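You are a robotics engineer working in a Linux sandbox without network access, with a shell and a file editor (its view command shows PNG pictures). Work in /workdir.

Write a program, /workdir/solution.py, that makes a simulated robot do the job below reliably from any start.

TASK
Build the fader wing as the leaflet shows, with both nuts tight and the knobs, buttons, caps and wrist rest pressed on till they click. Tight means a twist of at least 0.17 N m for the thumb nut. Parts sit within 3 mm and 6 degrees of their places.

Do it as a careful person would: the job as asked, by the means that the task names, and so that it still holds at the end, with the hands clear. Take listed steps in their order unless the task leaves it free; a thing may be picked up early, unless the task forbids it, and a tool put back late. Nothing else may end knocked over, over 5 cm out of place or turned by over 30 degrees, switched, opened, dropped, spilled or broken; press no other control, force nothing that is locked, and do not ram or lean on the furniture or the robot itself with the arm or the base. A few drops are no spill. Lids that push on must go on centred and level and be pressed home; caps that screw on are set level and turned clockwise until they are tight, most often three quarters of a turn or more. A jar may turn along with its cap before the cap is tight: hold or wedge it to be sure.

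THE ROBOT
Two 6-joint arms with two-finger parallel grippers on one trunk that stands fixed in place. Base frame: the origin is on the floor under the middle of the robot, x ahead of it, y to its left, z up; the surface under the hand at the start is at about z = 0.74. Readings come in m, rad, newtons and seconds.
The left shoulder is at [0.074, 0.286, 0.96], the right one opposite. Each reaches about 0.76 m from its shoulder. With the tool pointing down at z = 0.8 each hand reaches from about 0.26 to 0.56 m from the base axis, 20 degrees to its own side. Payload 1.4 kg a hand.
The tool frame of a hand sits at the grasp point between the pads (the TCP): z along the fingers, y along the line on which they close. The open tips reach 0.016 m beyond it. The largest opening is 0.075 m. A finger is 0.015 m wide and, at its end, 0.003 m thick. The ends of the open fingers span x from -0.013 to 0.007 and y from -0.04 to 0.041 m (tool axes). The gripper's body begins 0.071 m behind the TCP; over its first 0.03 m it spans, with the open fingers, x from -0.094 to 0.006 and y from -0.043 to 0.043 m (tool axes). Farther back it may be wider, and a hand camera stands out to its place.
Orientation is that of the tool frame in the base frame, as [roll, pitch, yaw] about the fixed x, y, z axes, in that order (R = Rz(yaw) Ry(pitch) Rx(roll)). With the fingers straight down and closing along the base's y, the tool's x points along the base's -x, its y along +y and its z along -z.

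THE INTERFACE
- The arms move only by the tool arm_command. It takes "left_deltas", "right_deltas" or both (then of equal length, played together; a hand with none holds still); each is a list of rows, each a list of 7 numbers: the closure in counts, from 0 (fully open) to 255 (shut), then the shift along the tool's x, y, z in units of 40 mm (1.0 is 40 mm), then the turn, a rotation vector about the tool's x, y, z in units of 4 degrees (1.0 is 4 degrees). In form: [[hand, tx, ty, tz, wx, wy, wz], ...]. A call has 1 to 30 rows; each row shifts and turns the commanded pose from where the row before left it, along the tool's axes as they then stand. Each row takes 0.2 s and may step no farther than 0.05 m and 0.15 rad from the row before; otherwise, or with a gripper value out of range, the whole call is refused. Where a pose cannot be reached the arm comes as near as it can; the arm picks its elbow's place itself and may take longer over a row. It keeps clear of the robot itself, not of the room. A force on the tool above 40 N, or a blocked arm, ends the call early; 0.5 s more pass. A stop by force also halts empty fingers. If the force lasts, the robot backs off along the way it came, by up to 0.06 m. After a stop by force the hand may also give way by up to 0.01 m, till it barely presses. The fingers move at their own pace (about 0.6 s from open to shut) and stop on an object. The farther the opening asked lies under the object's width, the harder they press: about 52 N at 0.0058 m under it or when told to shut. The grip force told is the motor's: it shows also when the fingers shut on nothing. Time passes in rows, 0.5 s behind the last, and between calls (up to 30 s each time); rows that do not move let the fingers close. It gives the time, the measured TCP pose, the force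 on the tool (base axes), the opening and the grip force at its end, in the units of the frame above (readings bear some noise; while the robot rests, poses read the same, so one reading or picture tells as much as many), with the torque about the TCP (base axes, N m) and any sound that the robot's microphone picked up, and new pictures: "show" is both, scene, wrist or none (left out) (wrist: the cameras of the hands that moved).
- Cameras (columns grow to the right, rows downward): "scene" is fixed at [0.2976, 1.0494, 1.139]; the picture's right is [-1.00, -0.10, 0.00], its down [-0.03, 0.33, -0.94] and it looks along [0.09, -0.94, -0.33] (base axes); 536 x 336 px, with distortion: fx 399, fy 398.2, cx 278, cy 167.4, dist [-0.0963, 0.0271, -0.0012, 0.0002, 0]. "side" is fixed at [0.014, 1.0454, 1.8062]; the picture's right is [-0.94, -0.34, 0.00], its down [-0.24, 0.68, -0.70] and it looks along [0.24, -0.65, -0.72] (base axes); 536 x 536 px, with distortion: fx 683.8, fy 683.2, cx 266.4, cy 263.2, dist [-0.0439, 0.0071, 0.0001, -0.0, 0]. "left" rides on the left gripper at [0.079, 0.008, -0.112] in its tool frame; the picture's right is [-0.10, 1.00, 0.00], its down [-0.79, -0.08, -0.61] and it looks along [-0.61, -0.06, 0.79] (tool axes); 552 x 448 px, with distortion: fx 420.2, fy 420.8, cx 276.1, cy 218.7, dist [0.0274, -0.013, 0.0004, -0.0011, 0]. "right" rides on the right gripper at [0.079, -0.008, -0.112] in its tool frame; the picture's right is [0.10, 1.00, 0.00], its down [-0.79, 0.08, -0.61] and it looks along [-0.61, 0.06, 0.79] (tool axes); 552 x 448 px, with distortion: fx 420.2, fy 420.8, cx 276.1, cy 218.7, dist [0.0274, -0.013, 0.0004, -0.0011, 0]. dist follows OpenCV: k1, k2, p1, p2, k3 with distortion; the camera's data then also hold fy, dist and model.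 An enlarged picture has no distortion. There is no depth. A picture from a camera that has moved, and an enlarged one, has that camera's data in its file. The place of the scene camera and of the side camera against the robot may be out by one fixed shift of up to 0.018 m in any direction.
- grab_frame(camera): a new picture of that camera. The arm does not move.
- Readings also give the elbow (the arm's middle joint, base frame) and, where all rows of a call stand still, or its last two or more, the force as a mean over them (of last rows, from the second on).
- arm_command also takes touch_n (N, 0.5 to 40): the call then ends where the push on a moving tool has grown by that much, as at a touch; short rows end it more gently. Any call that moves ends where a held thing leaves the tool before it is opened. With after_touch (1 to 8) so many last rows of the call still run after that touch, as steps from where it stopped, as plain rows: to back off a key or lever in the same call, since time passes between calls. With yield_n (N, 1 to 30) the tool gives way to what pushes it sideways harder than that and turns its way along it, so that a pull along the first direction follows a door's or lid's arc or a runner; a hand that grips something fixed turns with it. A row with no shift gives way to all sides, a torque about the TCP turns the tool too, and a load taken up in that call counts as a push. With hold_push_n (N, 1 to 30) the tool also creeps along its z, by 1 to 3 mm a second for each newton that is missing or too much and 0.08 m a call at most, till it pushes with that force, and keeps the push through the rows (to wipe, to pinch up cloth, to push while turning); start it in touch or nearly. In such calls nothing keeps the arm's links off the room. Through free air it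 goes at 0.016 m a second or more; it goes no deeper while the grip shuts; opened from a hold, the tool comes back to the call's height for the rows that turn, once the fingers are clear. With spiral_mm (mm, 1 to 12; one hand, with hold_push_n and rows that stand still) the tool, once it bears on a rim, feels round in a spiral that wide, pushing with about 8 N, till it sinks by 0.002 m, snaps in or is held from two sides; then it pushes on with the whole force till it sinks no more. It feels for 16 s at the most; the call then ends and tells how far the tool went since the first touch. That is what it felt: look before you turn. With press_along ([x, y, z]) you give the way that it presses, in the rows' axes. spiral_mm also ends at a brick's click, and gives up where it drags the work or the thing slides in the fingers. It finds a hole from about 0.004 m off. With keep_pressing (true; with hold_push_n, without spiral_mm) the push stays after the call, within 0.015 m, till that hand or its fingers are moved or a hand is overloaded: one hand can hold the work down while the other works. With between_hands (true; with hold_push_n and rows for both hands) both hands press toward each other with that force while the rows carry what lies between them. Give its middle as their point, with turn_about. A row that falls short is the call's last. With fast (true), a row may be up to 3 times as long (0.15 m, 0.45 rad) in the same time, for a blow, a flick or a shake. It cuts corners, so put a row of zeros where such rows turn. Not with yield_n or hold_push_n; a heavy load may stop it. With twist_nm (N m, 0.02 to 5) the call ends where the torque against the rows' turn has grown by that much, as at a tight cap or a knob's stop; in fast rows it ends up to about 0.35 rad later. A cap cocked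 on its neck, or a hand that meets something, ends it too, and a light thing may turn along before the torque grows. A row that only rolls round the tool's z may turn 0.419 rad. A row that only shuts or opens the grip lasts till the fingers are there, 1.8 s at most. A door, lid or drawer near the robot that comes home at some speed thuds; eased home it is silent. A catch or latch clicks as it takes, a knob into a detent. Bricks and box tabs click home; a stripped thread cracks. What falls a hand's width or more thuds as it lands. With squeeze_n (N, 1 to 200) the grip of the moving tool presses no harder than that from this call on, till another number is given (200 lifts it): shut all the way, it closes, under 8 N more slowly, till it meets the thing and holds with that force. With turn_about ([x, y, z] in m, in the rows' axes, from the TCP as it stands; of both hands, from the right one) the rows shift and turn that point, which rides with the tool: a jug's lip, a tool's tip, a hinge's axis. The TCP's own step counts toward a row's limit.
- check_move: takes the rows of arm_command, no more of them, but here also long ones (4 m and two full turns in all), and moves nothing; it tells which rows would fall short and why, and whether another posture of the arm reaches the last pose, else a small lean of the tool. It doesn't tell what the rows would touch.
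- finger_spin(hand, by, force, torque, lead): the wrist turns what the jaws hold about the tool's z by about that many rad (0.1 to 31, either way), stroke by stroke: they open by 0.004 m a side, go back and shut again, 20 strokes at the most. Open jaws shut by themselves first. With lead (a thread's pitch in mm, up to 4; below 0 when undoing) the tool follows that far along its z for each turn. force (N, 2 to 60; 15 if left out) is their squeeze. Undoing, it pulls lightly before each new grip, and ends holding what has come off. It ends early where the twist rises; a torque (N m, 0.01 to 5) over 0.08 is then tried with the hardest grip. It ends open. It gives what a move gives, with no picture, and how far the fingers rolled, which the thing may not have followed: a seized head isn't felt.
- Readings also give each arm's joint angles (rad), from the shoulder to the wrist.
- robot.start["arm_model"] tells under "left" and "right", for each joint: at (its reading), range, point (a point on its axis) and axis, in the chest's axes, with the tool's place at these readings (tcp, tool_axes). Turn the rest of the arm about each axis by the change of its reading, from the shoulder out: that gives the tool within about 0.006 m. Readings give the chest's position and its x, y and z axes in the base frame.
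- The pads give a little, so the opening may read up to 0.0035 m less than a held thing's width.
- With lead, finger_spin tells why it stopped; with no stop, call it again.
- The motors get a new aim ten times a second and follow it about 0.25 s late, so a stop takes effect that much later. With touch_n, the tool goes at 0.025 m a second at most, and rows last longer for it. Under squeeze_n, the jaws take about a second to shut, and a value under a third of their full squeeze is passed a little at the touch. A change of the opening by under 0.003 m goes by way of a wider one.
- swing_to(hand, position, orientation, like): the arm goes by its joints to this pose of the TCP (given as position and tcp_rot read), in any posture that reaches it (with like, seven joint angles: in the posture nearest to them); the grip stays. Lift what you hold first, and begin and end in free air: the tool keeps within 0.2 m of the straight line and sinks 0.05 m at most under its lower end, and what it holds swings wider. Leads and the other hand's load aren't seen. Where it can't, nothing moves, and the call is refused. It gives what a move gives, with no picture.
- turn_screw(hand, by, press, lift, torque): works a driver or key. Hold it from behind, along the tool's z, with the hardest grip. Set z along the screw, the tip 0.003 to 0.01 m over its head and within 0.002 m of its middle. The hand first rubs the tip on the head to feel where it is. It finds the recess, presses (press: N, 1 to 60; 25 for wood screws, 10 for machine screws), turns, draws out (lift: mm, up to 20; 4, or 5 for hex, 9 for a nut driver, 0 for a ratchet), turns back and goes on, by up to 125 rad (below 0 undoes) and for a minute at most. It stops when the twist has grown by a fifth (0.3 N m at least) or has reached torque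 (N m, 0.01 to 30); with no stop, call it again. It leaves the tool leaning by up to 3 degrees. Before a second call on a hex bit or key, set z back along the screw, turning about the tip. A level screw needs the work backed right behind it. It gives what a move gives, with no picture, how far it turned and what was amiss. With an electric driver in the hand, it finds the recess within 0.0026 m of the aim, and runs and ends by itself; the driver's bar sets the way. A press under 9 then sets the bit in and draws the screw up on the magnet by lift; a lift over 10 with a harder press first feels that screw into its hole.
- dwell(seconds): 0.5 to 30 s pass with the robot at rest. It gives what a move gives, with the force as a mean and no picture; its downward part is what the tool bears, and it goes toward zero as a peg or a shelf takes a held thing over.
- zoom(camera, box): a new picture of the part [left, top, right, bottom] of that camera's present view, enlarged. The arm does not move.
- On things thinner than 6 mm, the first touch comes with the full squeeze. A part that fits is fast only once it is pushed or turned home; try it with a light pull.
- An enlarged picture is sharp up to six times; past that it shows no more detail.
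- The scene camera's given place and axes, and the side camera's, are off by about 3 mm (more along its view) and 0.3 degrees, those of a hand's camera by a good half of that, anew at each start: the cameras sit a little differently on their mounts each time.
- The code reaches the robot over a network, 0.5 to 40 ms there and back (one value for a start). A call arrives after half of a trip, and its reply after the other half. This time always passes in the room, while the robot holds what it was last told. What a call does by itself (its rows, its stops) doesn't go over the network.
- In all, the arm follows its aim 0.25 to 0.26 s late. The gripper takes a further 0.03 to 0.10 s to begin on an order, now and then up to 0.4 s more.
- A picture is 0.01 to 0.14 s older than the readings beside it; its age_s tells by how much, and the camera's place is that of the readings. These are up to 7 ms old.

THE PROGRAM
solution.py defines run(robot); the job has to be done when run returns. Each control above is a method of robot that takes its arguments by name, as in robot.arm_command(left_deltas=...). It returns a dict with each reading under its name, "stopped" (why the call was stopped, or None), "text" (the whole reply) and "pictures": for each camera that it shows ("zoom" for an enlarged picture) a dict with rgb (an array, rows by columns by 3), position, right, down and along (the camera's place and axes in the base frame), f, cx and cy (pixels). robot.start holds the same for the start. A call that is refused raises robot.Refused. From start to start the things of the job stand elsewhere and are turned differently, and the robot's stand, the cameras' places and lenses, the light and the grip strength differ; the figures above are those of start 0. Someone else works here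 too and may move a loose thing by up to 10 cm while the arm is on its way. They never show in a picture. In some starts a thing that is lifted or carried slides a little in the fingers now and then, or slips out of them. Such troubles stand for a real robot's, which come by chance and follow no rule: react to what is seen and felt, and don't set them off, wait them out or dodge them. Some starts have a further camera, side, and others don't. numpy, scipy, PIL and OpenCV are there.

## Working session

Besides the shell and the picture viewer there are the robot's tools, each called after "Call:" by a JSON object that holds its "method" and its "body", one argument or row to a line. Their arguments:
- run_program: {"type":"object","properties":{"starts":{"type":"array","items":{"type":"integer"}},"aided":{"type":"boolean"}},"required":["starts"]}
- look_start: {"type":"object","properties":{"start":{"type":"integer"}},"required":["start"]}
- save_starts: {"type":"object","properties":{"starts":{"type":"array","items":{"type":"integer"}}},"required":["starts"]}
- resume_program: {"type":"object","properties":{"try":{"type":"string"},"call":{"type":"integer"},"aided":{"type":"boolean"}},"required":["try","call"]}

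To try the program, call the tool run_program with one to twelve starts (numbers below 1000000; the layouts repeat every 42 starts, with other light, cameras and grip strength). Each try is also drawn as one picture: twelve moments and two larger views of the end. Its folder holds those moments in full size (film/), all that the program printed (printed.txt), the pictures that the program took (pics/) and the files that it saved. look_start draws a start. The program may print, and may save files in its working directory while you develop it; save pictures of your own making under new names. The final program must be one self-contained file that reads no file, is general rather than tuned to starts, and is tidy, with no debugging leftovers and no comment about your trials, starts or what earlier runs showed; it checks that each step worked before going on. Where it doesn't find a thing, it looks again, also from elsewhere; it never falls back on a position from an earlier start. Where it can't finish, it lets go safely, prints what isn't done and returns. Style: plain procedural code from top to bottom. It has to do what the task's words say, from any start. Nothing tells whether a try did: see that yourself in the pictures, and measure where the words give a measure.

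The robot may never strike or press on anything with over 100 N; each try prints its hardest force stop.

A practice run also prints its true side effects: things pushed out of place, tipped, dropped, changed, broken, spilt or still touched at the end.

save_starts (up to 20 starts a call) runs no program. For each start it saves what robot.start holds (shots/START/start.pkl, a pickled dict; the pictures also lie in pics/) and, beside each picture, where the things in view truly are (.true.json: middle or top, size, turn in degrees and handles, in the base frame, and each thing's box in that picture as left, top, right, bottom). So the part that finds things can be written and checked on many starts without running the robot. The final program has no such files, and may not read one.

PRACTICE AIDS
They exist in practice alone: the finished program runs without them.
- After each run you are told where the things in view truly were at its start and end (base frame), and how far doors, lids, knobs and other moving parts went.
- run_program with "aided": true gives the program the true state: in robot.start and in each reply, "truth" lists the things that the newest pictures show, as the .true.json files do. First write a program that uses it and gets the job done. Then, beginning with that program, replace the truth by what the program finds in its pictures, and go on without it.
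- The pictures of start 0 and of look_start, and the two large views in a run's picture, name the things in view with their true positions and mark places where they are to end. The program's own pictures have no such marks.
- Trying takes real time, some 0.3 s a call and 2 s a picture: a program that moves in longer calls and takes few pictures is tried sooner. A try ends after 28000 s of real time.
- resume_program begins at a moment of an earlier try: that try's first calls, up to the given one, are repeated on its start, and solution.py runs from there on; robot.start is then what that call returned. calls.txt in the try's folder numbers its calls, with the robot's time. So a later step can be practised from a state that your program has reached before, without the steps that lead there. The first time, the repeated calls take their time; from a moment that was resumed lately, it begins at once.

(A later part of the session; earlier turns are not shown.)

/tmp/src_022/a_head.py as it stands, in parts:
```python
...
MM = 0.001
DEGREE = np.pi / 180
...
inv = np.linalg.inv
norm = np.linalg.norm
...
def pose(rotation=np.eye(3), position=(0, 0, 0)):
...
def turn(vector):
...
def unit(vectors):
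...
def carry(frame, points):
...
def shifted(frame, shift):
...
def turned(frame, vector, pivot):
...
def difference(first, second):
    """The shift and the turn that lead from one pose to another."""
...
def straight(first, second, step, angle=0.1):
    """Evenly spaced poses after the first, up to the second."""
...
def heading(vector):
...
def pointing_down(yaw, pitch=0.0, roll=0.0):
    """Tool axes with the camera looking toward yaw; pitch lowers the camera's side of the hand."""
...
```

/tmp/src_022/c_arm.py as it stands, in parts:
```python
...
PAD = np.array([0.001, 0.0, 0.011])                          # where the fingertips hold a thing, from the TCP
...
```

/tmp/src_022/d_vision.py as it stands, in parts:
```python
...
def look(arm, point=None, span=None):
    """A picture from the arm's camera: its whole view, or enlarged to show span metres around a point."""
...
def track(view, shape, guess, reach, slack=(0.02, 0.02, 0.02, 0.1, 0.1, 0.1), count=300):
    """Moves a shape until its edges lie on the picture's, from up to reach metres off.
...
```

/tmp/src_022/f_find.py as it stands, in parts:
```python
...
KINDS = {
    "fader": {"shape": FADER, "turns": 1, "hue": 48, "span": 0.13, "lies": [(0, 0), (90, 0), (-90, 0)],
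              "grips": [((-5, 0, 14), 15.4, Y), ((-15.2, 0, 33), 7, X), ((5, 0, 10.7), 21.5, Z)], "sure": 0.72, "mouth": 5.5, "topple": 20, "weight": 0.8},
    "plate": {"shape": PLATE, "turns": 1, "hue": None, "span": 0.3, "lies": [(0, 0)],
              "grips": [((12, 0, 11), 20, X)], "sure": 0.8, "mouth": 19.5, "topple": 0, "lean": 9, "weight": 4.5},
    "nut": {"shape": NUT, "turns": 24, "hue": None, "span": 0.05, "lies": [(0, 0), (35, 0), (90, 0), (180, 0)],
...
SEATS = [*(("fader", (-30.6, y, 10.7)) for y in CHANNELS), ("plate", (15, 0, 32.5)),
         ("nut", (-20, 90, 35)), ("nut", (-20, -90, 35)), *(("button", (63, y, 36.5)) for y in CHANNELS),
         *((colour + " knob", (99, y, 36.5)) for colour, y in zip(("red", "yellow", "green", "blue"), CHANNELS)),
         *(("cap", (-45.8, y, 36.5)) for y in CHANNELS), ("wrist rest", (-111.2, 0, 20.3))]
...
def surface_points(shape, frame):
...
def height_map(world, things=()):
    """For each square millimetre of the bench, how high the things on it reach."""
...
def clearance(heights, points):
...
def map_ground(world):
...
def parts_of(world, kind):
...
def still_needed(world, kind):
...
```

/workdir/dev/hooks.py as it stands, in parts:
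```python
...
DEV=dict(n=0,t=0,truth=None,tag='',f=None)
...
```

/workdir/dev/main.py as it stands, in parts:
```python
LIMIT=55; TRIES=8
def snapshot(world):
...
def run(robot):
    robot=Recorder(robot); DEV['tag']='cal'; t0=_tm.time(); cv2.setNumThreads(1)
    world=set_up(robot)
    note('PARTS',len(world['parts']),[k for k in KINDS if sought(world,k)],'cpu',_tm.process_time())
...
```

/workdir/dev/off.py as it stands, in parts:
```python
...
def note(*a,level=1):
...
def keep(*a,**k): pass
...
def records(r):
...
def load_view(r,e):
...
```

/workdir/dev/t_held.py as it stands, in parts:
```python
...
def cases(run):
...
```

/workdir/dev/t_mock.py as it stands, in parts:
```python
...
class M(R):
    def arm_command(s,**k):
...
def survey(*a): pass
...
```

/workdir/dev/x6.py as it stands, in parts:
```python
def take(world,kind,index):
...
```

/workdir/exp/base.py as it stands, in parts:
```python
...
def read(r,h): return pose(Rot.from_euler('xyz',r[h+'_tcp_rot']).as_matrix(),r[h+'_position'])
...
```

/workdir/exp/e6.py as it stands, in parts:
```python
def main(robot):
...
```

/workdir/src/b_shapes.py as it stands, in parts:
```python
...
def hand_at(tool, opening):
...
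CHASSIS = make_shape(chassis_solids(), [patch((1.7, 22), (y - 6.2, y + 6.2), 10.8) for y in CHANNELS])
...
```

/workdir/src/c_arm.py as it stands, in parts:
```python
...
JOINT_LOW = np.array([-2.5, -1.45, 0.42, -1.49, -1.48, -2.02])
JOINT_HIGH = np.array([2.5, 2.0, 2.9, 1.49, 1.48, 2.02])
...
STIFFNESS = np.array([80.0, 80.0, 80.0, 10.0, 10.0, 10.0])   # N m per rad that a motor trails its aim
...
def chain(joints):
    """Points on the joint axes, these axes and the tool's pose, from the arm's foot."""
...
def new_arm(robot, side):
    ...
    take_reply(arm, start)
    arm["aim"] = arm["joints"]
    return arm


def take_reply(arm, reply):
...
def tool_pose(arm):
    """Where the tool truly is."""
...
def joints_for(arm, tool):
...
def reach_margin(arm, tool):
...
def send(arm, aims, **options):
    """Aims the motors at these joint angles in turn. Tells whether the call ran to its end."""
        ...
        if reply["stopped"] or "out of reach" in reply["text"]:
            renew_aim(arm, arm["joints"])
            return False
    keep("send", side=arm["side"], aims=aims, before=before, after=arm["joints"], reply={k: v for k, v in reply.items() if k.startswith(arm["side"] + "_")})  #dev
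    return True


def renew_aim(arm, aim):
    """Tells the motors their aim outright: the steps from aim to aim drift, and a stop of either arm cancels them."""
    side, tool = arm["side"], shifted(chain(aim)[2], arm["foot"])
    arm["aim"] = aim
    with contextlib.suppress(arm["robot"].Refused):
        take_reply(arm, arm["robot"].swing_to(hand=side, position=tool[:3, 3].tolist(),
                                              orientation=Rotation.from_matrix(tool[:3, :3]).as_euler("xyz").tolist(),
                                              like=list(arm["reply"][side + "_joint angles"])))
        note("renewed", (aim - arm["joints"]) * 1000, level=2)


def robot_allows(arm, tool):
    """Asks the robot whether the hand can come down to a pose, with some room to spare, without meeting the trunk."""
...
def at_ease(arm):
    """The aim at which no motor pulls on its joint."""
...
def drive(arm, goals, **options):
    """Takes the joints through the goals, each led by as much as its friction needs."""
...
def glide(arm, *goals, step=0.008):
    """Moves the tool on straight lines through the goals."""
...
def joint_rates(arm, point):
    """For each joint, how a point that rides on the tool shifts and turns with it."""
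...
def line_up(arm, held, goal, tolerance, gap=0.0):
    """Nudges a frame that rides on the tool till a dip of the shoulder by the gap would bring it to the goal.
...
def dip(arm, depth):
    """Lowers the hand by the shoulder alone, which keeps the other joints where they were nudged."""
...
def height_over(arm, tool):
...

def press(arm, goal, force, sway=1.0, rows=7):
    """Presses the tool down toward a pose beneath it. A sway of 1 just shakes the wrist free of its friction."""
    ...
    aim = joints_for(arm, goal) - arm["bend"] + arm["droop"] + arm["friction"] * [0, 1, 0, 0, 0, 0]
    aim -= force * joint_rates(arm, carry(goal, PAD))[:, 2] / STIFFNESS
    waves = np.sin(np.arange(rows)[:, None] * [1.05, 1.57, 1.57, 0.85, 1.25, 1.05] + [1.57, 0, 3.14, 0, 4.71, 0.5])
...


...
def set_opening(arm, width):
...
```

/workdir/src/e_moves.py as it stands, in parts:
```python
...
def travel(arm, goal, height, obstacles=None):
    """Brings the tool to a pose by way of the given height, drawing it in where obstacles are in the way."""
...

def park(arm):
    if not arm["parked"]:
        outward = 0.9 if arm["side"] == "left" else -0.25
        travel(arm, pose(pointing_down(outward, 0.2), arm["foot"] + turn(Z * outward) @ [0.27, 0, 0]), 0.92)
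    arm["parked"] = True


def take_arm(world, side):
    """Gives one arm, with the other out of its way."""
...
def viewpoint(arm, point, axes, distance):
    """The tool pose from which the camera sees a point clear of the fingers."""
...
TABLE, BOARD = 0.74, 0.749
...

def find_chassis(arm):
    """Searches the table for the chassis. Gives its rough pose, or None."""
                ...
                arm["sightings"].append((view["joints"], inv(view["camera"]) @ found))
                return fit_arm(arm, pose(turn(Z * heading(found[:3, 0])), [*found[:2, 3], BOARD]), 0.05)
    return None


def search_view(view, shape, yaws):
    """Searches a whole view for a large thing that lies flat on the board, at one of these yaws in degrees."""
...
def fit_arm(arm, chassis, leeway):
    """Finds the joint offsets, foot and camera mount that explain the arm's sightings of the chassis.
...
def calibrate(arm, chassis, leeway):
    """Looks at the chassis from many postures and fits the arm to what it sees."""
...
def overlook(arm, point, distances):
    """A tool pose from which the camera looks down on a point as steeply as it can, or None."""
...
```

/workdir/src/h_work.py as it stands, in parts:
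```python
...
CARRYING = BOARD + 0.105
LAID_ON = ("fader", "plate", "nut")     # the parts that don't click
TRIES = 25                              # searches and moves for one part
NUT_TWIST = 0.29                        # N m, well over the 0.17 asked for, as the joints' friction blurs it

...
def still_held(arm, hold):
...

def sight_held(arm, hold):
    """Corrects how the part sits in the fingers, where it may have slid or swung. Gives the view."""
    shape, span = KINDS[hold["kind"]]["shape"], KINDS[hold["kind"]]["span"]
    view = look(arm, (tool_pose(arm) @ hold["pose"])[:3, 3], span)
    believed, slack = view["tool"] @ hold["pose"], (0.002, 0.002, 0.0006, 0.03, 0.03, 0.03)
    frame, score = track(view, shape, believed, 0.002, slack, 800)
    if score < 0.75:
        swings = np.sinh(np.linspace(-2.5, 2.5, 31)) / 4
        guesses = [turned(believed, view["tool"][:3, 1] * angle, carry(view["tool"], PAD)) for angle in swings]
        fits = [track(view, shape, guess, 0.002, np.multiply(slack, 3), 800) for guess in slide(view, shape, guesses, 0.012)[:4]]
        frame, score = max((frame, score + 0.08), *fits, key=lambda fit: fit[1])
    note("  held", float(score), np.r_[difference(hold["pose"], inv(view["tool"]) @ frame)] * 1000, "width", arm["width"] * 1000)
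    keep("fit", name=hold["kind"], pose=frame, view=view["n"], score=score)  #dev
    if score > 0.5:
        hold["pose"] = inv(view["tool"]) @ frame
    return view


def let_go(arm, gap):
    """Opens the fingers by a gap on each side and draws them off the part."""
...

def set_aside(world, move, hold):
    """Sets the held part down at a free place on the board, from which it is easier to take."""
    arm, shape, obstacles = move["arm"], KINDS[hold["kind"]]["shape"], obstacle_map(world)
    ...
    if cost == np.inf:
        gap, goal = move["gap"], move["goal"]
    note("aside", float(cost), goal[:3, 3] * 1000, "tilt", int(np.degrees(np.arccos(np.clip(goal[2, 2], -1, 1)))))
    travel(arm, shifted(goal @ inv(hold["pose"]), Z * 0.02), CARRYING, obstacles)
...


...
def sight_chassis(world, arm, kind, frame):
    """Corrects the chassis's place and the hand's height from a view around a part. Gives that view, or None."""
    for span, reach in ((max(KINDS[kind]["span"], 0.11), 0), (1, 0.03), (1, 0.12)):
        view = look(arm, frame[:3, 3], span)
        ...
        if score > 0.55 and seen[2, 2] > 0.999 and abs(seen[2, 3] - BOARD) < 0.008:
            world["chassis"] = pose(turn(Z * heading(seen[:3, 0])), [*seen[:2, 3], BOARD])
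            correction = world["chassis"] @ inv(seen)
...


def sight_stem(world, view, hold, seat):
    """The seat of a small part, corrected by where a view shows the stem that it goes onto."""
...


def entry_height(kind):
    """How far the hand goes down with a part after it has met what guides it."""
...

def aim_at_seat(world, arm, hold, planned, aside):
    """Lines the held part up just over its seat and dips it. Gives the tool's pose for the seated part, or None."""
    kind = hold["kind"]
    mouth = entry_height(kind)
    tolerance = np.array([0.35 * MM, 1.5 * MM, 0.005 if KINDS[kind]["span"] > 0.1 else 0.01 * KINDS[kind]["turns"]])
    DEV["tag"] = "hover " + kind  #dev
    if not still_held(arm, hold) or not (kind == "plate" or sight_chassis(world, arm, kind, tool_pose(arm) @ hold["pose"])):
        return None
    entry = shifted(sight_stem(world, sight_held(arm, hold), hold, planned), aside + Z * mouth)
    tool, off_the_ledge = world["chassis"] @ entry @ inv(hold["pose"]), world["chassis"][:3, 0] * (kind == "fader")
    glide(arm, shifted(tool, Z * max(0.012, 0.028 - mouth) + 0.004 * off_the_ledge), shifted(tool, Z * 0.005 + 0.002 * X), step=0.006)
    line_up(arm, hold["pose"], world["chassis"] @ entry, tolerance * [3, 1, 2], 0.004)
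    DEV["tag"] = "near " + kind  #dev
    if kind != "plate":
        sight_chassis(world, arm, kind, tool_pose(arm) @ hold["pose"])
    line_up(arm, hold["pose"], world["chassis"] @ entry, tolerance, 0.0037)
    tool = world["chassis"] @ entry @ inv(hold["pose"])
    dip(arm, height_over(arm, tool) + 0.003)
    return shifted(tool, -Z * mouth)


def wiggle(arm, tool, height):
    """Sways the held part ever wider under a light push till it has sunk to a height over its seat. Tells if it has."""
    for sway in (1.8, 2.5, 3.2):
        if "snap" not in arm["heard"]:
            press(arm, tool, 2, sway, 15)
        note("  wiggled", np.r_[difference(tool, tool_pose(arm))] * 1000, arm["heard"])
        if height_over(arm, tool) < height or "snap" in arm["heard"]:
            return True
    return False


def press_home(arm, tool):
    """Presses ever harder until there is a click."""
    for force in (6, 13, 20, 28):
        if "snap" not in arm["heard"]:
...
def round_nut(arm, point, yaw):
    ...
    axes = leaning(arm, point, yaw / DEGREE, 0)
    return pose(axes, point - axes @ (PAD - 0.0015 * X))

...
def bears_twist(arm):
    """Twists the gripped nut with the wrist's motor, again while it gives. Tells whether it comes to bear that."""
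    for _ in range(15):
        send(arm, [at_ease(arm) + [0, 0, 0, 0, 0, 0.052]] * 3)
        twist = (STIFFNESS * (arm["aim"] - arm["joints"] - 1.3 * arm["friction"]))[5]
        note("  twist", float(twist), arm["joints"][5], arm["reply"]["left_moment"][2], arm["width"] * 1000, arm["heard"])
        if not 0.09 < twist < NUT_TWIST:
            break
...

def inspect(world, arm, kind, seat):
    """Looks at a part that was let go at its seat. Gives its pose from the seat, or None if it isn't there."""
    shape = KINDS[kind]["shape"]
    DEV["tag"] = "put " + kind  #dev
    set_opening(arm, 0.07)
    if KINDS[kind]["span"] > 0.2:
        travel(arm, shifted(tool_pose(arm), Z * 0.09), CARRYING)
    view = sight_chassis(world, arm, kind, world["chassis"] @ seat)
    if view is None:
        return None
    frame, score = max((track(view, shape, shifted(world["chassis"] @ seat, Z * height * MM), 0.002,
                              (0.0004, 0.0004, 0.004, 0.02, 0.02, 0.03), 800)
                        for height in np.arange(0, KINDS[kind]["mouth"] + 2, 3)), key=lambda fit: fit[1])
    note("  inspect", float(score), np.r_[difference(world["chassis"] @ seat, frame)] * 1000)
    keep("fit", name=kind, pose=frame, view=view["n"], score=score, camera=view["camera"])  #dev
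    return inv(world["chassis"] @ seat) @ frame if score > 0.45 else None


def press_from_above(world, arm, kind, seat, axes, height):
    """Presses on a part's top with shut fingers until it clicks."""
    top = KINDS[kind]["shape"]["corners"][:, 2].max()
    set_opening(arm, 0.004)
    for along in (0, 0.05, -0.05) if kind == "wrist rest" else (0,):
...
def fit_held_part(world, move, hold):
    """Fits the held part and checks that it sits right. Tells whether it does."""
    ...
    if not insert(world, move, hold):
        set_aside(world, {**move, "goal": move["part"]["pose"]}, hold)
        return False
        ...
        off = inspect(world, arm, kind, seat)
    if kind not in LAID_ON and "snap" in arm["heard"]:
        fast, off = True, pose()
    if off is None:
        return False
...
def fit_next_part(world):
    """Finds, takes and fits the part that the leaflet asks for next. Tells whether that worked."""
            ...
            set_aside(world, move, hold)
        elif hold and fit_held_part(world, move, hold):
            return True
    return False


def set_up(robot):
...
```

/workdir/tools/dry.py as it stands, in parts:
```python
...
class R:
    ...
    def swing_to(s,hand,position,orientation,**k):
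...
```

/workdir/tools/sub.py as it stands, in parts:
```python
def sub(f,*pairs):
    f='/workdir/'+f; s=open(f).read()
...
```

```bash
cd /workdir && cat > /tmp/t2.py <<'EOF'
import sys; sys.argv=['x']; __name__='m'
exec(open('/workdir/dev/t_held.py').read())
np.set_printoptions(precision=1,suppress=True,linewidth=200)
def fit_held(view,shape,believed):
    slack=(0.002, 0.002, 0.0006, 0.03, 0.03, 0.03)
    def rated(guess):
        frame, score = track(view, shape, guess, 0.002, slack, 500)
        shift, vector = difference(believed@G, frame@G)
        return frame, score - 12*norm(shift) - 0.5*norm(vector), score
    G=inv(believed)@view['tool']@pose(position=PAD)
    fits=[rated(believed)]
    if fits[0][1]<0.8:
        closing=view['tool'][:3,1]
        for along,down,swing in itertools.product(np.arange(-6,7,2)*MM,(0,-3*MM),(0,.15,-.15)):
            fits.append(rated(shifted(turned(believed,closing*swing,carry(view['tool'],PAD)),along*unit(np.cross(closing,Z))+down*Z)))
    return fits,G
for run in sorted(glob.glob('/workdir/runs/022_start*')):
    for n,kind,e,H,d,sc,first in cases(run):
        if not first: continue
        v=load_view(run,e); shape=KINDS[kind]['shape']; B=v['tool']@H; t=time.time()
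        fits,G=fit_held(v,shape,B)
        if len(fits)>1:
            b=max(fits,key=lambda f:f[1]); f=lambda T:(np.r_[difference(H@G,inv(v['tool'])@T@G)]*1000)[[0,1,2,4]]
            print(run[-2:],n,kind[-6:],'%.2f'%fits[0][2],f(fits[0][0]),'-> %.2f'%b[2],f(b[0]),'%.1fs'%(time.time()-t))
EOF
python /tmp/t2.py
```

```text
t0 261 fader 0.83 [-1.2  1.4 -0.3 -4.2] -> 0.83 [-1.2  1.4 -0.3 -4.2] 0.3s
t0 367 fader 0.81 [-0.9  0.6 -0.1 -1.2] -> 0.83 [-1.   0.6  0.  -3.2] 0.3s
t0 455 fader 0.63 [-0.5  0.7 -0.   4.8] -> 0.73 [  0.3   0.7  -0.2 150.3] 0.3s
t1 260 fader 0.80 [-0.8  0.1 -0.   2. ] -> 0.92 [-2.4  0.   1.3  5.7] 0.2s
t1 337 fader 0.78 [-1.9 -0.   0.1 -5.8] -> 0.78 [-1.9 -0.   0.1 -5.8] 0.2s
t1 410 fader 0.75 [-0.5  0.  -0.  12.4] -> 0.75 [-0.5  0.  -0.  12.4] 0.2s
t1 518 nut 0.72 [-0.2  0.1 -0.4 -8.5] -> 0.75 [-0.1  0.1 -0.5 -6.9] 0.3s
t1 676 nut 0.67 [  0.1   0.   -0.5 -16.3] -> 0.76 [ 0.3  0.  -0.8 -9.3] 0.3s
t1 1026 button 0.66 [ 0.1 -0.1  0.9 -9.5] -> 0.99 [   0.2   -0.1    0.1 -123.8] 0.3s
t1 1338 cap 0.81 [ -2.2  -0.    0.7 -13. ] -> 0.81 [ -2.2  -0.    0.7 -13. ] 0.3s
t1 1375 cap 0.77 [ 0.8  0.  -0.7 -2.6] -> 0.95 [ 1.1  0.  -1.1  3.1] 0.3s
t1 1523 cap 0.50 [-0.3 -0.4 -0.1 -0.3] -> 0.93 [ 2.6 -0.2  0.5 34.8] 0.3s
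t1 1702 t rest 0.58 [ 0.1 -1.4  0.   5.3] -> 0.61 [ 2.1 -1.4 -0.   3.3] 0.2s
10 246 fader 0.80 [-1.  -0.2  0.3  1.7] -> 0.86 [-1.8 -0.3  0.6 10.1] 0.2s
10 447 fader 0.76 [-0.4  1.7  0.1 -2.7] -> 0.77 [-0.5  1.7  0.3 -4.8] 0.2s
10 612 nut 0.70 [-0.   0.2 -0.2 -1. ] -> 0.74 [ 0.   0.2 -0.2  0.1] 0.3s
10 759 nut 0.77 [-0.4  0.1 -0.3 -6.4] -> 0.77 [-0.5  0.1 -0.2 -6.9] 0.3s
10 782 nut 0.79 [ 0.5  0.  -0.1  2.9] -> 0.83 [ 0.4  0.  -0.   2.2] 0.3s
10 965 button 0.80 [-1.8  0.2  0.6 -7.5] -> 0.82 [ -2.    0.2   1.1 -19. ] 0.3s
10 1092 button 0.72 [-0.2 -0.  -0.2  9. ] -> 0.72 [-0.2 -0.  -0.2  9. ] 0.3s
10 1164 d knob 0.78 [-0.8  0.   0.4 -7.1] -> 0.78 [-0.8  0.   0.4 -7.1] 0.4s
10 1222 w knob 0.80 [ 0.2 -0.1 -0.6 11.3] -> 0.80 [ 0.2 -0.1 -0.7 11. ] 0.4s
10 1439 cap 0.80 [-1.  -0.  -0.5 33.6] -> 0.90 [ -1.4  -0.1  -0.5 -72.3] 0.4s
10 1497 cap 0.78 [ 0.1 -0.1 -0.  16.7] -> 0.78 [ 0.1 -0.1 -0.  16.7] 0.3s
14 244 fader 0.80 [-1.1 -0.5  0.1  0.2] -> 0.85 [-2.6 -0.6  1.1 11.8] 0.2s
14 303 fader 0.67 [-1.3  0.8  0.3 -4.5] -> 0.80 [-2.8  0.9  1.1  5.8] 0.2s
14 380 fader 0.78 [-1.3  0.3  0.6  5.8] -> 0.83 [-1.4  0.3  0.7  4.3] 0.2s
14 471 fader 0.81 [-1.   0.1  0.4  7.5] -> 0.81 [-1.   0.1  0.4  7.5] 0.2s
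14 571 nut 0.79 [0.2 0.  0.1 9.8] -> 0.79 [0.2 0.  0.1 9.8] 0.3s
14 780 nut 0.77 [-0.5  0.1 -0.1  5. ] -> 0.79 [-0.5  0.1 -0.   4.5] 0.3s
14 804 nut 0.75 [-0.1  0.  -0.2 -0.2] -> 0.77 [-0.2  0.  -0.1 -0.4] 0.3s
14 1157 button 0.86 [-3.   0.3  1.9 32.2] -> 0.86 [-3.   0.3  1.9 32.2] 0.3s
14 1280 n knob 0.80 [ 0.4 -0.3  0.3  9. ] -> 0.80 [ 0.4 -0.3  0.4  9.1] 0.4s
14 1506 cap 0.37 [-0.2  0.3  0.1 -2.9] -> 0.95 [-1.9  0.  -0.6 -0.4] 0.3s
14 1591 cap 0.78 [-0.8 -0.2  1.   6.7] -> 0.87 [ -2.8  -0.3   2.5 -61.4] 0.3s
t3 282 fader 0.82 [-1.4  0.1  0.3  4.1] -> 0.87 [-1.5 -0.   0.4  2.6] 0.2s
t3 313 fader 0.75 [-1.4 -0.1  0.3 -3.4] -> 0.89 [-2.3 -0.1  0.9  2.4] 0.2s
t3 436 fader 0.75 [ -0.1   0.2  -0.3 -15.7] -> 0.75 [ -0.1   0.2  -0.3 -15.7] 0.2s
t3 544 plate 0.71 [-0.4 -0.  -0.8 -9. ] -> 0.95 [-1.9  0.  -0.4 -0.3] 0.3s
t3 612 nut 0.74 [  0.5  -0.   -0.2 -10.8] -> 0.80 [ 0.6 -0.  -0.4 -7. ] 0.3s
t3 635 nut 0.80 [-0.5  0.  -0.5  1.7] -> 0.83 [-0.5  0.  -0.4  1.4] 0.3s
t3 768 nut 0.74 [-0.9  0.1  0.9 25.6] -> 0.75 [-1.   0.1  1.  25.4] 0.5s
t3 792 nut 0.81 [-0.9  0.1 -0.6 -1.6] -> 0.81 [-0.9  0.1 -0.6 -1.6] 0.3s
t3 1011 button 0.50 [-1.7  0.1  0.2 -3.3] -> 0.88 [ -2.5   0.1   0.6 -14.4] 0.3s
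t3 1435 cap 0.81 [ -1.3   0.   -0.5 -28.6] -> 0.89 [ -2.3  -0.2   0.9 -32.3] 0.3s
t3 1520 cap 0.47 [ 1.  -0.1 -0.4 -2.1] -> 0.92 [-4.6 -0.2  2.2 -2.6] 0.3s
t3 1868 cap 0.55 [ 0.1  0.8 -0.1  0.4] -> 0.59 [ 0.3  0.8 -0.4 -4.8] 0.3s
t4 247 fader 0.79 [-1.7 -0.4  0.2  1.6] -> 0.86 [-3.3 -0.5  1.6  3.8] 0.2s
t4 373 fader 0.79 [-0.4  0.2  0.   9.2] -> 0.79 [-0.4  0.2  0.   9.2] 0.2s
t4 431 fader 0.70 [-0.3  0.   0.  -3.5] -> 0.82 [ 0.9  0.  -1.2 -3.1] 0.2s
t4 522 nut 0.79 [-0.6  0.1 -0.1  9.6] -> 0.79 [-0.6  0.1 -0.1  9.6] 0.3s
t4 685 nut 0.74 [-0.2 -0.   0.   8.6] -> 0.74 [-0.2 -0.   0.   8.6] 0.3s
t4 1191 n knob 0.76 [ -2.3  -0.    0.1 -10.5] -> 0.77 [-2.  -0.  -0.3 -8.5] 0.4s
t4 1270 cap 0.31 [-1.3  0.   0.7  1.4] -> 0.97 [ -3.  -0.   1. -18.] 0.3s
t7 244 fader 0.72 [-0.8 -0.8  0.   4.8] -> 0.85 [-2.3 -1.   1.4  8.9] 0.2s
t7 277 fader 0.76 [-1.2 -0.3  0.4  5.9] -> 0.86 [-2.5 -0.4  1.4 14.1] 0.2s
t7 356 fader 0.74 [-0.9 -0.1  0.4 15.6] -> 0.88 [-3.5 -0.5  5.  -7.8] 0.2s
t7 392 fader 0.73 [ -0.1   0.6  -0.2 -21.8] -> 0.73 [ -0.1   0.6  -0.2 -21.8] 0.2s
t7 504 nut 0.78 [ 0.6  0.2 -0.2  1.1] -> 0.79 [ 0.5  0.2 -0.1  0.7] 0.4s
t7 533 nut 0.77 [ 0.6  0.  -0.1  1.9] -> 0.77 [ 0.6  0.  -0.1  2.1] 0.3s
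t7 749 nut 0.81 [-0.1  0.1 -0.3 -3.4] -> 0.82 [ 0.   0.1 -0.5  0.1] 0.4s
t7 792 nut 0.79 [-1.   0.   0.1  7.5] -> 0.79 [-1.   0.   0.1  7.5] 0.3s
t7 959 button 0.30 [ 0.1 -0.2  0.  -0.2] -> 0.82 [-2.7 -0.1 -0.4  8. ] 0.3s
t7 1073 button 0.28 [-0.9 -0.1 -0.   1.5] -> 0.81 [-2.5  0.2 -0.3  6. ] 0.3s
t7 1195 button 0.82 [-1.6  0.3 -0.4  8.2] -> 0.82 [-1.6  0.3 -0.4  8.2] 0.3s
t7 1377 button 0.82 [-0.6 -0.  -0.7 15.4] -> 0.82 [-0.6 -0.  -0.7 15.4] 0.3s
t7 1543 button 0.75 [ 0.   0.1 -0.6 -2.7] -> 0.86 [-0.2 -0.  -0.3 -4.5] 0.3s
t7 1564 button 0.78 [ 0.1  0.1 -0.2  3.2] -> 0.80 [ 0.2  0.1 -0.2  4.5] 0.3s
t9 255 fader 0.80 [-1.5  0.8  0.2  1.4] -> 0.89 [-2.9  0.8  1.4  4.9] 0.2s
t9 483 plate 0.52 [-0.7  0.7  0.7  4.8] -> 0.95 [  1.2   0.2   3.6 -14.9] 0.3s
```

```bash
cd /workdir && cat > /tmp/e2.py <<'EOF'
exec(open('/workdir/tools/sub.py').read())
sub('src/c_arm.py',
'''            renew_aim(arm, arm["joints"])
            return False
''','''            arm["aim"] = arm["joints"]
            renew_aim(arm, arm["joints"])
            return False
''')
redef('src/c_arm.py','renew_aim','''
def renew_aim(arm, aim):
    """Tells the motors their aim outright: the steps from aim to aim drift, and a stop of either arm cancels them."""
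    aim = np.clip(aim, JOINT_LOW - 0.035, JOINT_HIGH + 0.035)
    side, tool = arm["side"], shifted(chain(aim)[2], arm["foot"])
    with contextlib.suppress(arm["robot"].Refused):
        take_reply(arm, arm["robot"].swing_to(hand=side, position=tool[:3, 3].tolist(),
                                              orientation=Rotation.from_matrix(tool[:3, :3]).as_euler("xyz").tolist(),
                                              like=list(arm["reply"][side + "_joint angles"])))
        arm["aim"] = aim
        note("renewed", (aim - arm["joints"]) * 1000, level=2)
''')
sub('src/c_arm.py','def press(arm, goal, force, sway=1.0, rows=7):','def press(arm, goal, force, sway=1.0, rows=7, pull=0 * X):',
'aim -= force * joint_rates(arm, carry(goal, PAD))[:, 2] / STIFFNESS','aim += joint_rates(arm, carry(goal, PAD))[:, :3] @ (pull - force * Z) / STIFFNESS')
redef('src/e_moves.py','park','''
def park(arm):
    outward = 0.9 if arm["side"] == "left" else -0.25
    goal = pose(pointing_down(outward, 0.2), arm["foot"] + turn(Z * outward) @ [0.27, 0, 0])
    arm["parked"] = arm["parked"] or any(travel(arm, goal, 0.92) for _ in range(3))
''')
redef('src/h_work.py','sight_held','''
def sight_held(arm, hold):
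    """Corrects how the part sits in the fingers, where it may have slid or swung. Gives the view."""
    shape, span = KINDS[hold["kind"]]["shape"], KINDS[hold["kind"]]["span"]
    view = look(arm, (tool_pose(arm) @ hold["pose"])[:3, 3], span)
    believed, pad, closing = view["tool"] @ hold["pose"], carry(view["tool"], PAD), view["tool"][:3, 1]
    fits = []
    for along, down, swing in itertools.product(range(-6, 7, 2), (0, 3, 6), (0, 0.15, -0.15, 0.35, -0.35)):
        guess = shifted(turned(believed, closing * swing, pad), (along * unit(np.cross(closing, Z)) - down * Z) * MM)
        frame, score = track(view, shape, guess, 0.002, (0.002, 0.002, 0.0006, 0.03, 0.03, 0.03), 500)
        doubt = 10 * norm(carry(frame @ inv(believed), pad) - pad) + 0.7 * norm(difference(believed, frame)[1])
        fits.append((frame, score - doubt))
    frame, score = max(fits, key=lambda fit: fit[1])
    note("  held", float(score), np.r_[difference(hold["pose"], inv(view["tool"]) @ frame)] * 1000, "width", arm["width"] * 1000)
    keep("fit", name=hold["kind"], pose=frame, view=view["n"], score=score)  #dev
    if score > 0.5:
        hold["pose"] = inv(view["tool"]) @ frame
    return view
''')
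sub('src/h_work.py',
'''    """Sets the held part down at a free place on the board, from which it is easier to take."""''',
'''    """Sets the held part down at a free place on the board, from which it is easier to take, or else where it was."""''',
'''        gap, goal = move["gap"], move["goal"]
''','''        gap, goal = 0.002, move["tool"] @ hold["pose"]
        goal = shifted(goal, -Z * min(clearance(world["ground"], surface_points(shape, goal)), 0))
''',
'set_aside(world, {**move, "goal": move["part"]["pose"]}, hold)','set_aside(world, move, hold)',
'point - axes @ (PAD - 0.0015 * X))','point - axes @ PAD)',
'NUT_TWIST = 0.29 ','NUT_TWIST = 0.33 ',
'''    for _ in range(15):
        send(arm, [at_ease(arm) + [0, 0, 0, 0, 0, 0.052]] * 3)''','''    for _ in range(3):
        send(arm, [at_ease(arm) + [0, 0, 0, 0, 0, 0.063]] * 3)''',
'if not 0.09 < twist < NUT_TWIST:','if not 0.19 < twist < NUT_TWIST:',
'''TRIES = 25  ''','''HEEL_FIRST = pose(turn(-0.035 * Y), (0.0025, 0, 0.002))     # how a fader enters its pocket, from its seat
TRIES = 25  ''',
'for span, reach in ((max(KINDS[kind]["span"], 0.11), 0), (1, 0.03), (1, 0.12)):','for span, reach in ((max(KINDS[kind]["span"], 0.11), 0), (1, 0.03)):',
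'''def sight_stem(''','''def find_chassis_again(world):
    """Looks for the chassis from high above, in case it has been moved."""
    arm = take_arm(world, "left")
    travel(arm, overlook(arm, world["chassis"][:3, 3], [0.4, 0.33, 0.26]), 0.92)
    yaws = heading(world["chassis"][:3, 0]) / DEGREE + np.arange(-30, 31, 5)
    found, score = search_view(look(arm), world["assembly"], yaws)
    note("chassis again", float(score), np.r_[difference(world["chassis"], found)] * 1000)
    if score > 0.55 and norm(np.r_[difference(world["chassis"], found)] * [1, 1, 0, 0, 0, 0.1]) > 0.003:
        world["chassis"] = flat_on_board(found)
        map_ground(world)


def sight_stem(''',
'''world["chassis"] = pose(turn(Z * heading(seen[:3, 0])), [*seen[:2, 3], BOARD])''','''world["chassis"] = flat_on_board(seen)''',
'''        elif hold and fit_held_part(world, move, hold):
            return True
''','''        elif hold and fit_held_part(world, move, hold):
            return True
        elif hold:
            find_chassis_again(world)
''')
sub('src/e_moves.py','return fit_arm(arm, pose(turn(Z * heading(found[:3, 0])), [*found[:2, 3], BOARD]), 0.05)','return fit_arm(arm, flat_on_board(found), 0.05)',
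'''def find_chassis(arm):''','''def flat_on_board(frame):
    return pose(turn(Z * heading(frame[:3, 0])), [*frame[:2, 3], BOARD])


def find_chassis(arm):''')
redef('src/h_work.py','aim_at_seat','''
def aim_at_seat(world, arm, hold, planned, aside):
    """Lines the held part up just over its seat and dips it. Gives the tool's pose for the seated part, or None."""
    kind = hold["kind"]
    mouth = entry_height(kind)
    tolerance = np.array([0.35 * MM, 1.5 * MM, 0.005 if KINDS[kind]["span"] > 0.1 else 0.01 * KINDS[kind]["turns"]])
    DEV["tag"] = "hover " + kind  #dev
    if not still_held(arm, hold) or not (kind == "plate" or sight_chassis(world, arm, kind, tool_pose(arm) @ hold["pose"])):
        return None
    seat = shifted(sight_stem(world, sight_held(arm, hold), hold, planned), aside)
    entry = shifted(seat @ HEEL_FIRST if kind == "fader" else seat, Z * mouth)

    def tool_for(place):
        return world["chassis"] @ place @ inv(hold["pose"])

    room = clearance(height_map(world), hand_at(tool_for(seat), arm["width"]))
    if reach_margin(arm, tool_for(seat)) < 0 or room < -0.003 or norm(difference(tool_pose(arm), tool_for(seat))[1]) > 0.4:
        note("cannot seat", room * 1000, reach_margin(arm, tool_for(seat)))
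        return None
    glide(arm, shifted(tool_for(entry), Z * max(0.012, 0.028 - mouth) + 0.002 * X * (kind == "fader")),
          shifted(tool_for(entry), Z * 0.005 + 0.002 * X), step=0.006)
    line_up(arm, hold["pose"], world["chassis"] @ entry, tolerance * [3, 1, 2], 0.004)
    DEV["tag"] = "near " + kind  #dev
    if kind != "plate":
        sight_chassis(world, arm, kind, tool_pose(arm) @ hold["pose"])
    if line_up(arm, hold["pose"], world["chassis"] @ entry, tolerance, 0.0037) > 0.006:
        note("not lined up")
        return None
    dip(arm, height_over(arm, tool_for(entry)) + 0.003)
    if kind == "fader":
        press(arm, tool_for(entry), 1.5, 1.8, 15)
        note("  heel in", np.r_[difference(tool_for(seat), tool_pose(arm))] * 1000)
        press(arm, tool_for(shifted(entry, -0.003 * X)), 1.5, 1.8, 10, pull=-3.5 * world["chassis"][:3, 0])
    return tool_for(seat)
''')
redef('src/h_work.py','inspect','''
def inspect(world, arm, kind, seat):
    """Looks at a part that was let go at its seat. Gives its pose from the seat, or None if it isn't there."""
    shape, place = KINDS[kind]["shape"], carry(world["chassis"], seat[:3, 3])
    lies = [pose(position=Z * height * MM) for height in np.arange(0, KINDS[kind]["mouth"] + 2, 3)]
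    DEV["tag"] = "put " + kind  #dev
    set_opening(arm, 0.07)
    if kind == "fader":
        lies += [pose(turn(0.05 * end * Y), (-0.002 * end, 0, 0.00275)) for end in (1, -1)]
        tools = [viewpoint(arm, place, turn(X * 0.55) @ pointing_down(yaw, pitch), 0.2) for yaw in (0, -0.5, -1) for pitch in (0, 0.3)]
        travel(arm, max(tools, key=lambda tool: reach_margin(arm, tool)), CARRYING)
    elif KINDS[kind]["span"] > 0.2:
        travel(arm, shifted(tool_pose(arm), Z * 0.09), CARRYING)
    view = sight_chassis(world, arm, kind, world["chassis"] @ seat)
    if view is None:
        return None
    frame, score = max((track(view, shape, world["chassis"] @ seat @ lie, 0.002, (0.0004, 0.0004, 0.004, 0.02, 0.02, 0.03), 800)
                        for lie in lies), key=lambda fit: fit[1])
    note("  inspect", float(score), np.r_[difference(world["chassis"] @ seat, frame)] * 1000)
    keep("fit", name=kind, pose=frame, view=view["n"], score=score, camera=view["camera"])  #dev
    return inv(world["chassis"] @ seat) @ frame if score > 0.45 else None
''')
sub('src/h_work.py','''    if kind not in LAID_ON and "snap" in arm["heard"]:
        fast, off = True, pose()
''','''    if (kind not in LAID_ON and "snap" in arm["heard"]) or (kind == "nut" and fast and off is None):
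        fast, off = True, pose()
''')
EOF
python /tmp/e2.py && cat > /tmp/t3.py <<'EOF'
exec(open('/workdir/dev/off.py').read())
np.set_printoptions(precision=2,suppress=True,linewidth=200)
st=[e for e in records('022_start0') if e['kind']=='state'][0]['world']; arm=st['left']
for cx,cy in ((.39,.13),(.39,.28),(.44,.13),(.44,.28)):
  for y in (54,-54):
    p=np.array([cx-.03,cy+y/1000,BOARD+.02]); print(cx,cy,y,end=': ')
    for yaw,out,d in ((-90,0,.22),(-90,15,.22),(-70,0,.22)):
        axes=turn(-Y*out*DEGREE)@pointing_down(yaw*DEGREE,.1); T=viewpoint(arm,p,axes,d); e=unit((T@arm['mount'])[:3,3]-p)
        print('m%.2f'%reach_margin(arm,T),e,'z%.3f'%T[2,3],'J6 %.2f'%joints_for(arm,T)[5],end=' | ')
    print()
EOF
python /tmp/t3.py; cat dev/t_fad.py
```

```text
0.39 0.13 54: m0.63 [0.05 0.54 0.84] z0.851 J6 1.18 | m0.56 [-0.17  0.54  0.83] z0.849 J6 1.11 | m0.66 [-0.14  0.52  0.84] z0.851 J6 0.84 | 
0.39 0.13 -54: m0.57 [0.05 0.54 0.84] z0.851 J6 0.91 | m0.83 [-0.17  0.54  0.83] z0.849 J6 0.82 | m0.60 [-0.14  0.52  0.84] z0.851 J6 0.56 | 
0.39 0.28 54: m0.36 [0.05 0.54 0.84] z0.851 J6 1.66 | m0.33 [-0.17  0.54  0.83] z0.849 J6 1.69 | m0.63 [-0.14  0.52  0.84] z0.851 J6 1.31 | 
0.39 0.28 -54: m0.63 [0.05 0.54 0.84] z0.851 J6 1.31 | m0.50 [-0.17  0.54  0.83] z0.849 J6 1.26 | m0.66 [-0.14  0.52  0.84] z0.851 J6 0.96 | 
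0.44 0.13 54: m0.55 [0.05 0.54 0.84] z0.851 J6 1.23 | m0.75 [-0.17  0.54  0.83] z0.849 J6 1.18 | m0.59 [-0.14  0.52  0.84] z0.851 J6 0.88 | 
0.44 0.13 -54: m0.48 [0.05 0.54 0.84] z0.851 J6 0.98 | m0.87 [-0.17  0.54  0.83] z0.849 J6 0.91 | m0.51 [-0.14  0.52  0.84] z0.851 J6 0.63 | 
0.44 0.28 54: m0.37 [0.05 0.54 0.84] z0.851 J6 1.65 | m0.36 [-0.17  0.54  0.83] z0.849 J6 1.66 | m0.57 [-0.14  0.52  0.84] z0.851 J6 1.30 | 
0.44 0.28 -54: m0.56 [0.05 0.54 0.84] z0.851 J6 1.34 | m0.69 [-0.17  0.54  0.83] z0.849 J6 1.31 | m0.59 [-0.14  0.52  0.84] z0.851 J6 0.99 | 
exec(open('/workdir/dev/off.py').read())
for run in sys.argv[1:]:
    R=records(run); V={e['n']:e for e in R if e['kind']=='view'}
    for f in R:
        if f['kind']=='fit' and f['name']=='fader' and f['tag'].startswith('put'):
            v=load_view(run,V[f['view']]); A=[a for a in R if a['kind']=='fit' and a['name']=='assembly' and a['view']==f['view']][-1]
            seat=A['pose']@pose(position=np.array(SEATS[len(A['fitted'])][1])*MM); s=''
            for x,z,p in((0,0,0),(-2,2.75,.05),(2,2.75,-.05),(0,5.5,0)):
                T,sc=track(v,FADER,seat@pose(turn(Y*p),(x*MM,0,z*MM)),.002,(.002,.001,.002,.03,.02,.02),1500)
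                d=np.r_[difference(seat,T)]*1000; s+=' %.2f %s'%(sc,d[[0,2,3,4]])
            print(run[4:],f['view'],s.replace('  ',' ').replace('  ',' '))
```

```bash
cd /workdir && cat > /tmp/e3.py <<'EOF'
exec(open('/workdir/tools/sub.py').read())
sub('src/h_work.py','''        tools = [viewpoint(arm, place, turn(X * 0.55) @ pointing_down(yaw, pitch), 0.2) for yaw in (0, -0.5, -1) for pitch in (0, 0.3)]
        travel(arm, max(tools, key=lambda tool: reach_margin(arm, tool)), CARRYING)
''','''        travel(arm, viewpoint(arm, place + 0.01 * Z, pointing_down(-1.45, 0.1), 0.21), CARRYING - 0.01)
''')
open('/workdir/src/i_run.py','w').write('''def clear_away(arm):
    """Sets down what the hand may still hold and takes the arm out of the way."""
    if arm["closure"] == 255 and arm["width"] > 0.004:
        arm["robot"].arm_command(**{arm["side"] + "_deltas": [[255, *(-0.12 * tool_pose(arm)[2, :3]), 0, 0, 0]] * 30}, touch_n=8)
    park(arm)


def run(robot):
    pass
''')
import os; os.remove('/workdir/src/i_run.py')
EOF
python /tmp/e3.py; cat tools/build.sh; cat dev/t_mock.py | head -60; cat dev/hooks.py
```

```text
#!/bin/bash
# build.sh [extra files...]  -> dev build;  build.sh final -> stripped build
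cd /workdir
if [ "$1" = final ]; then cat src/*.py | grep -v '#dev$' | grep -v '^\s*note(' > solution.py; else cat src/*.py dev/hooks.py "$@" > solution.py; fi
python -m py_compile solution.py && wc -l solution.py
import sys; K=int(sys.argv[1]); sys.argv=sys.argv[:1]
exec(open('/workdir/dev/t_plan.py').read())
src=open('/workdir/tools/dry.py').read().split('os.makedirs')[0]; exec(src)
class M(R):
    def arm_command(s,**k):
        r=R.arm_command(s,**k); r['stopped']=None; r['text']=''
        for h in('left','right'):
            if h+'_deltas' in k: r[h+'_gripper_width']=max(.075*(1-k[h+'_deltas'][-1][0]/255),.014)
        return r
    def finger_spin(s,**k): return {**s.r,'stopped':'x','text':'spin'}
world=load(K); rb=M(K); world['assembly']=CHASSIS
for s in('left','right'): world[s]['robot']=rb
FRICTION=FRICTION*0+1e-5
_set_load=set_load
def set_load(arm,n): _set_load(arm,0); arm['friction']=FRICTION; arm['droop']*=0
_track,_slide,_refit=track,slide,refit
def track(view,shape,guess,*a,**k): _track(view,shape,guess,*a,**k); return guess,.9
def slide(view,shape,guesses,reach): _slide(view,shape,guesses[:3],reach); return [guesses[len(guesses)//2]]
def refit(world,view,kind,guess,reach): _refit(world,view,kind,guess,reach); return guess,.9
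_nudge=nudge
def nudge(arm,change): send(arm,[arm['aim']+change])
def survey(*a): pass
VERB=1; DEV['tries']=6
for kind,place in SEATS:
    print('====',kind)
    if not parts_of(world,kind) or not fit_next_part(world):
        print('FAILED'); world['fitted'].append((kind,pose(position=np.array(place)*MM)))
print(rb.calls,rb.rows,rb.pics)
import pickle as _pk, time as _tm, os as _os
np.set_printoptions(precision=1,suppress=True,linewidth=220)
DEV=dict(n=0,t=0,truth=None,tag='',f=None)
def note(*a,level=1):
    s=' '.join('%.3f'%x if isinstance(x,float) else str(x) for x in a)
    with open('log.txt','a') as f: print(('' if level==1 else '    .. ')+'[%d]'%DEV['n'],s,file=f)
def keep(kind,**d):
    with open('log.pkl','ab') as f: _pk.dump(dict(kind=kind,n=DEV['n'],tag=DEV['tag'],**d),f)
def keep_view(arm,view):
    view['n']=DEV['n']; view['width']=arm['width']; view['side']=arm['side']
    keep('view',view={k:v for k,v in view.items() if k not in('rgb','covered')},truth=DEV['truth'])
class Recorder:
    def __init__(s,r): s.r=r; s.start=r.start; s.Refused=r.Refused; DEV['truth']=r.start.get('truth')
    def __getattr__(s,name):
        def call(**k):
            r=getattr(s.r,name)(**k); DEV['n']+=1
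            if r.get('truth') is not None: DEV['truth']=r['truth']
            if name not in('zoom','grab_frame'):
                keep('call',name=name,args={a:b for a,b in k.items() if 'deltas' not in a},r={a:b for a,b in r.items() if a not in('pictures','truth')})
                odd={a:b for a,b in r.items() if not a.startswith(('left_','right_','chest','time_s','text','pictures','truth','left joints','right joints','stops so','stopped in')) and b}
                if odd: note('!!',name,str(odd)[:330])
            return r
        return call
def things(name): return [t for t in DEV['truth'] if name in t['name']]
```

```bash
cd /workdir && cat > /tmp/e4.py <<'EOF'
exec(open('/workdir/tools/sub.py').read())
redef('src/h_work.py','set_up','''
# ---------------------------------------------------------------- the job

def set_up(world):
    """Finds the chassis, learns both arms' errors from it and lists the parts. Tells whether the chassis is there."""
    chassis = find_chassis(take_arm(world, "left"))
    if chassis is None:
        return False
    world["chassis"] = world["bench"] = chassis = calibrate(world["left"], chassis, 0.05)
    calibrate(take_arm(world, "right"), chassis, 1e-4)
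    map_ground(world)
    DEV["tag"] = "survey"  #dev
    for kinds, thorough in itertools.product((["plate"], KINDS), (False, True)):
        if not thorough or any(len(parts_of(world, kind)) < still_needed(world, kind) for kind in kinds):
            survey(world, kinds, carry(chassis, 0.3 * Y), thorough)
    return True


def put_down(arm):
    """Lowers what the hand may still hold until it touches, and lets go of it."""
    if arm["closure"] == 255:
        tool = tool_pose(arm)
        path = straight(tool, shifted(tool, Z * (BOARD + 0.02 - tool[2, 3])), 0.005)
        drive(arm, [joints_for(arm, lower) for lower in path], touch_n=10)
        let_go(arm, 0.004)


def run(robot):
    arms = {side: new_arm(robot, side) for side in ("left", "right")}
    world = {**arms, "parts": [], "fitted": [], "assembly": CHASSIS}
    try:
        going_well = set_up(world)
        while going_well and len(world["fitted"]) < len(SEATS):
            going_well = fit_next_part(world)
    except robot.Refused as refusal:
        print("The robot refused a move:", refusal)
    for arm in arms.values():
        with contextlib.suppress(robot.Refused):
            put_down(arm)
            park(arm)
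    left_over = [kind for kind, _ in SEATS[len(world["fitted"]):]]
    print("Not fitted: " + ", ".join(left_over) if left_over else "The fader wing is built.")
''')
sub('dev/main.py','world=set_up(robot)','world={"left": new_arm(robot, "left"), "right": new_arm(robot, "right"), "parts": [], "fitted": [], "assembly": CHASSIS}; set_up(world)')
EOF
python /tmp/e4.py; tools/build.sh dev/main.py; timeout 500 python dev/t_mock.py 0 2>&1 | grep -v "^  \|^grip\|^locate\|^dipped" | cut -c1-150 | tail -40
```

```text
1853 solution.py
aside 0.083 [410.  380.  749.1] tilt 0
MOVE wrist rest left seat_goals 0.282 [410.  380.  749.1] z [-0.  0. -1.]
from above
from above
from above
chassis again 0.900 [-0.  0.  0.  0.  0.  0.]
MOVE wrist rest left board_goals 2.001 [263.7  28.  769.3] z [ 0.3 -0.  -1. ]
on chassis 0.900 [0. 0. 0. 0. 0. 0.]
aside 0.083 [410.  380.  749.1] tilt 0
MOVE wrist rest left seat_goals 0.282 [410.  380.  749.1] z [-0.  0. -1.]
from above
from above
from above
chassis again 0.900 [-0.  0.  0.  0.  0.  0.]
MOVE wrist rest left board_goals 2.001 [263.7  28.  769.3] z [ 0.3 -0.  -1. ]
on chassis 0.900 [0. 0. 0. 0. 0. 0.]
aside 0.083 [410.  380.  749.1] tilt 0
MOVE wrist rest left seat_goals 0.282 [410.  380.  749.1] z [-0.  0. -1.]
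from above
from above
from above
chassis again 0.900 [-0.  0.  0.  0.  0.  0.]
MOVE wrist rest left board_goals 2.001 [263.7  28.  769.3] z [ 0.3 -0.  -1. ]
on chassis 0.900 [0. 0. 0. 0. 0. 0.]
aside 0.083 [410.  380.  749.1] tilt 0
MOVE wrist rest left seat_goals 0.282 [410.  380.  749.1] z [-0.  0. -1.]
from above
from above
from above
chassis again 0.900 [-0.  0.  0.  0.  0.  0.]
MOVE wrist rest left board_goals 2.001 [263.7  28.  769.3] z [ 0.3 -0.  -1. ]
on chassis 0.900 [0. 0. 0. 0. 0. 0.]
aside 0.083 [410.  380.  749.1] tilt 0
MOVE wrist rest left seat_goals 0.282 [410.  380.  749.1] z [-0.  0. -1.]
from above
from above
from above
chassis again 0.900 [-0.  0.  0.  0.  0.  0.]
FAILED
7574 66930 1687
```

```bash
cd /workdir && rm -f STOP && sed -i 's/^LIMIT=55/LIMIT=62/' dev/main.py && tools/build.sh dev/main.py && free -m | head -2 && df -h /workdir | tail -1
```

```text
1853 solution.py
               total        used        free      shared  buff/cache   available
Mem:            3984         351        3544          13         335        3633
/dev/vda        252G  4.6G   77G   6% /
```

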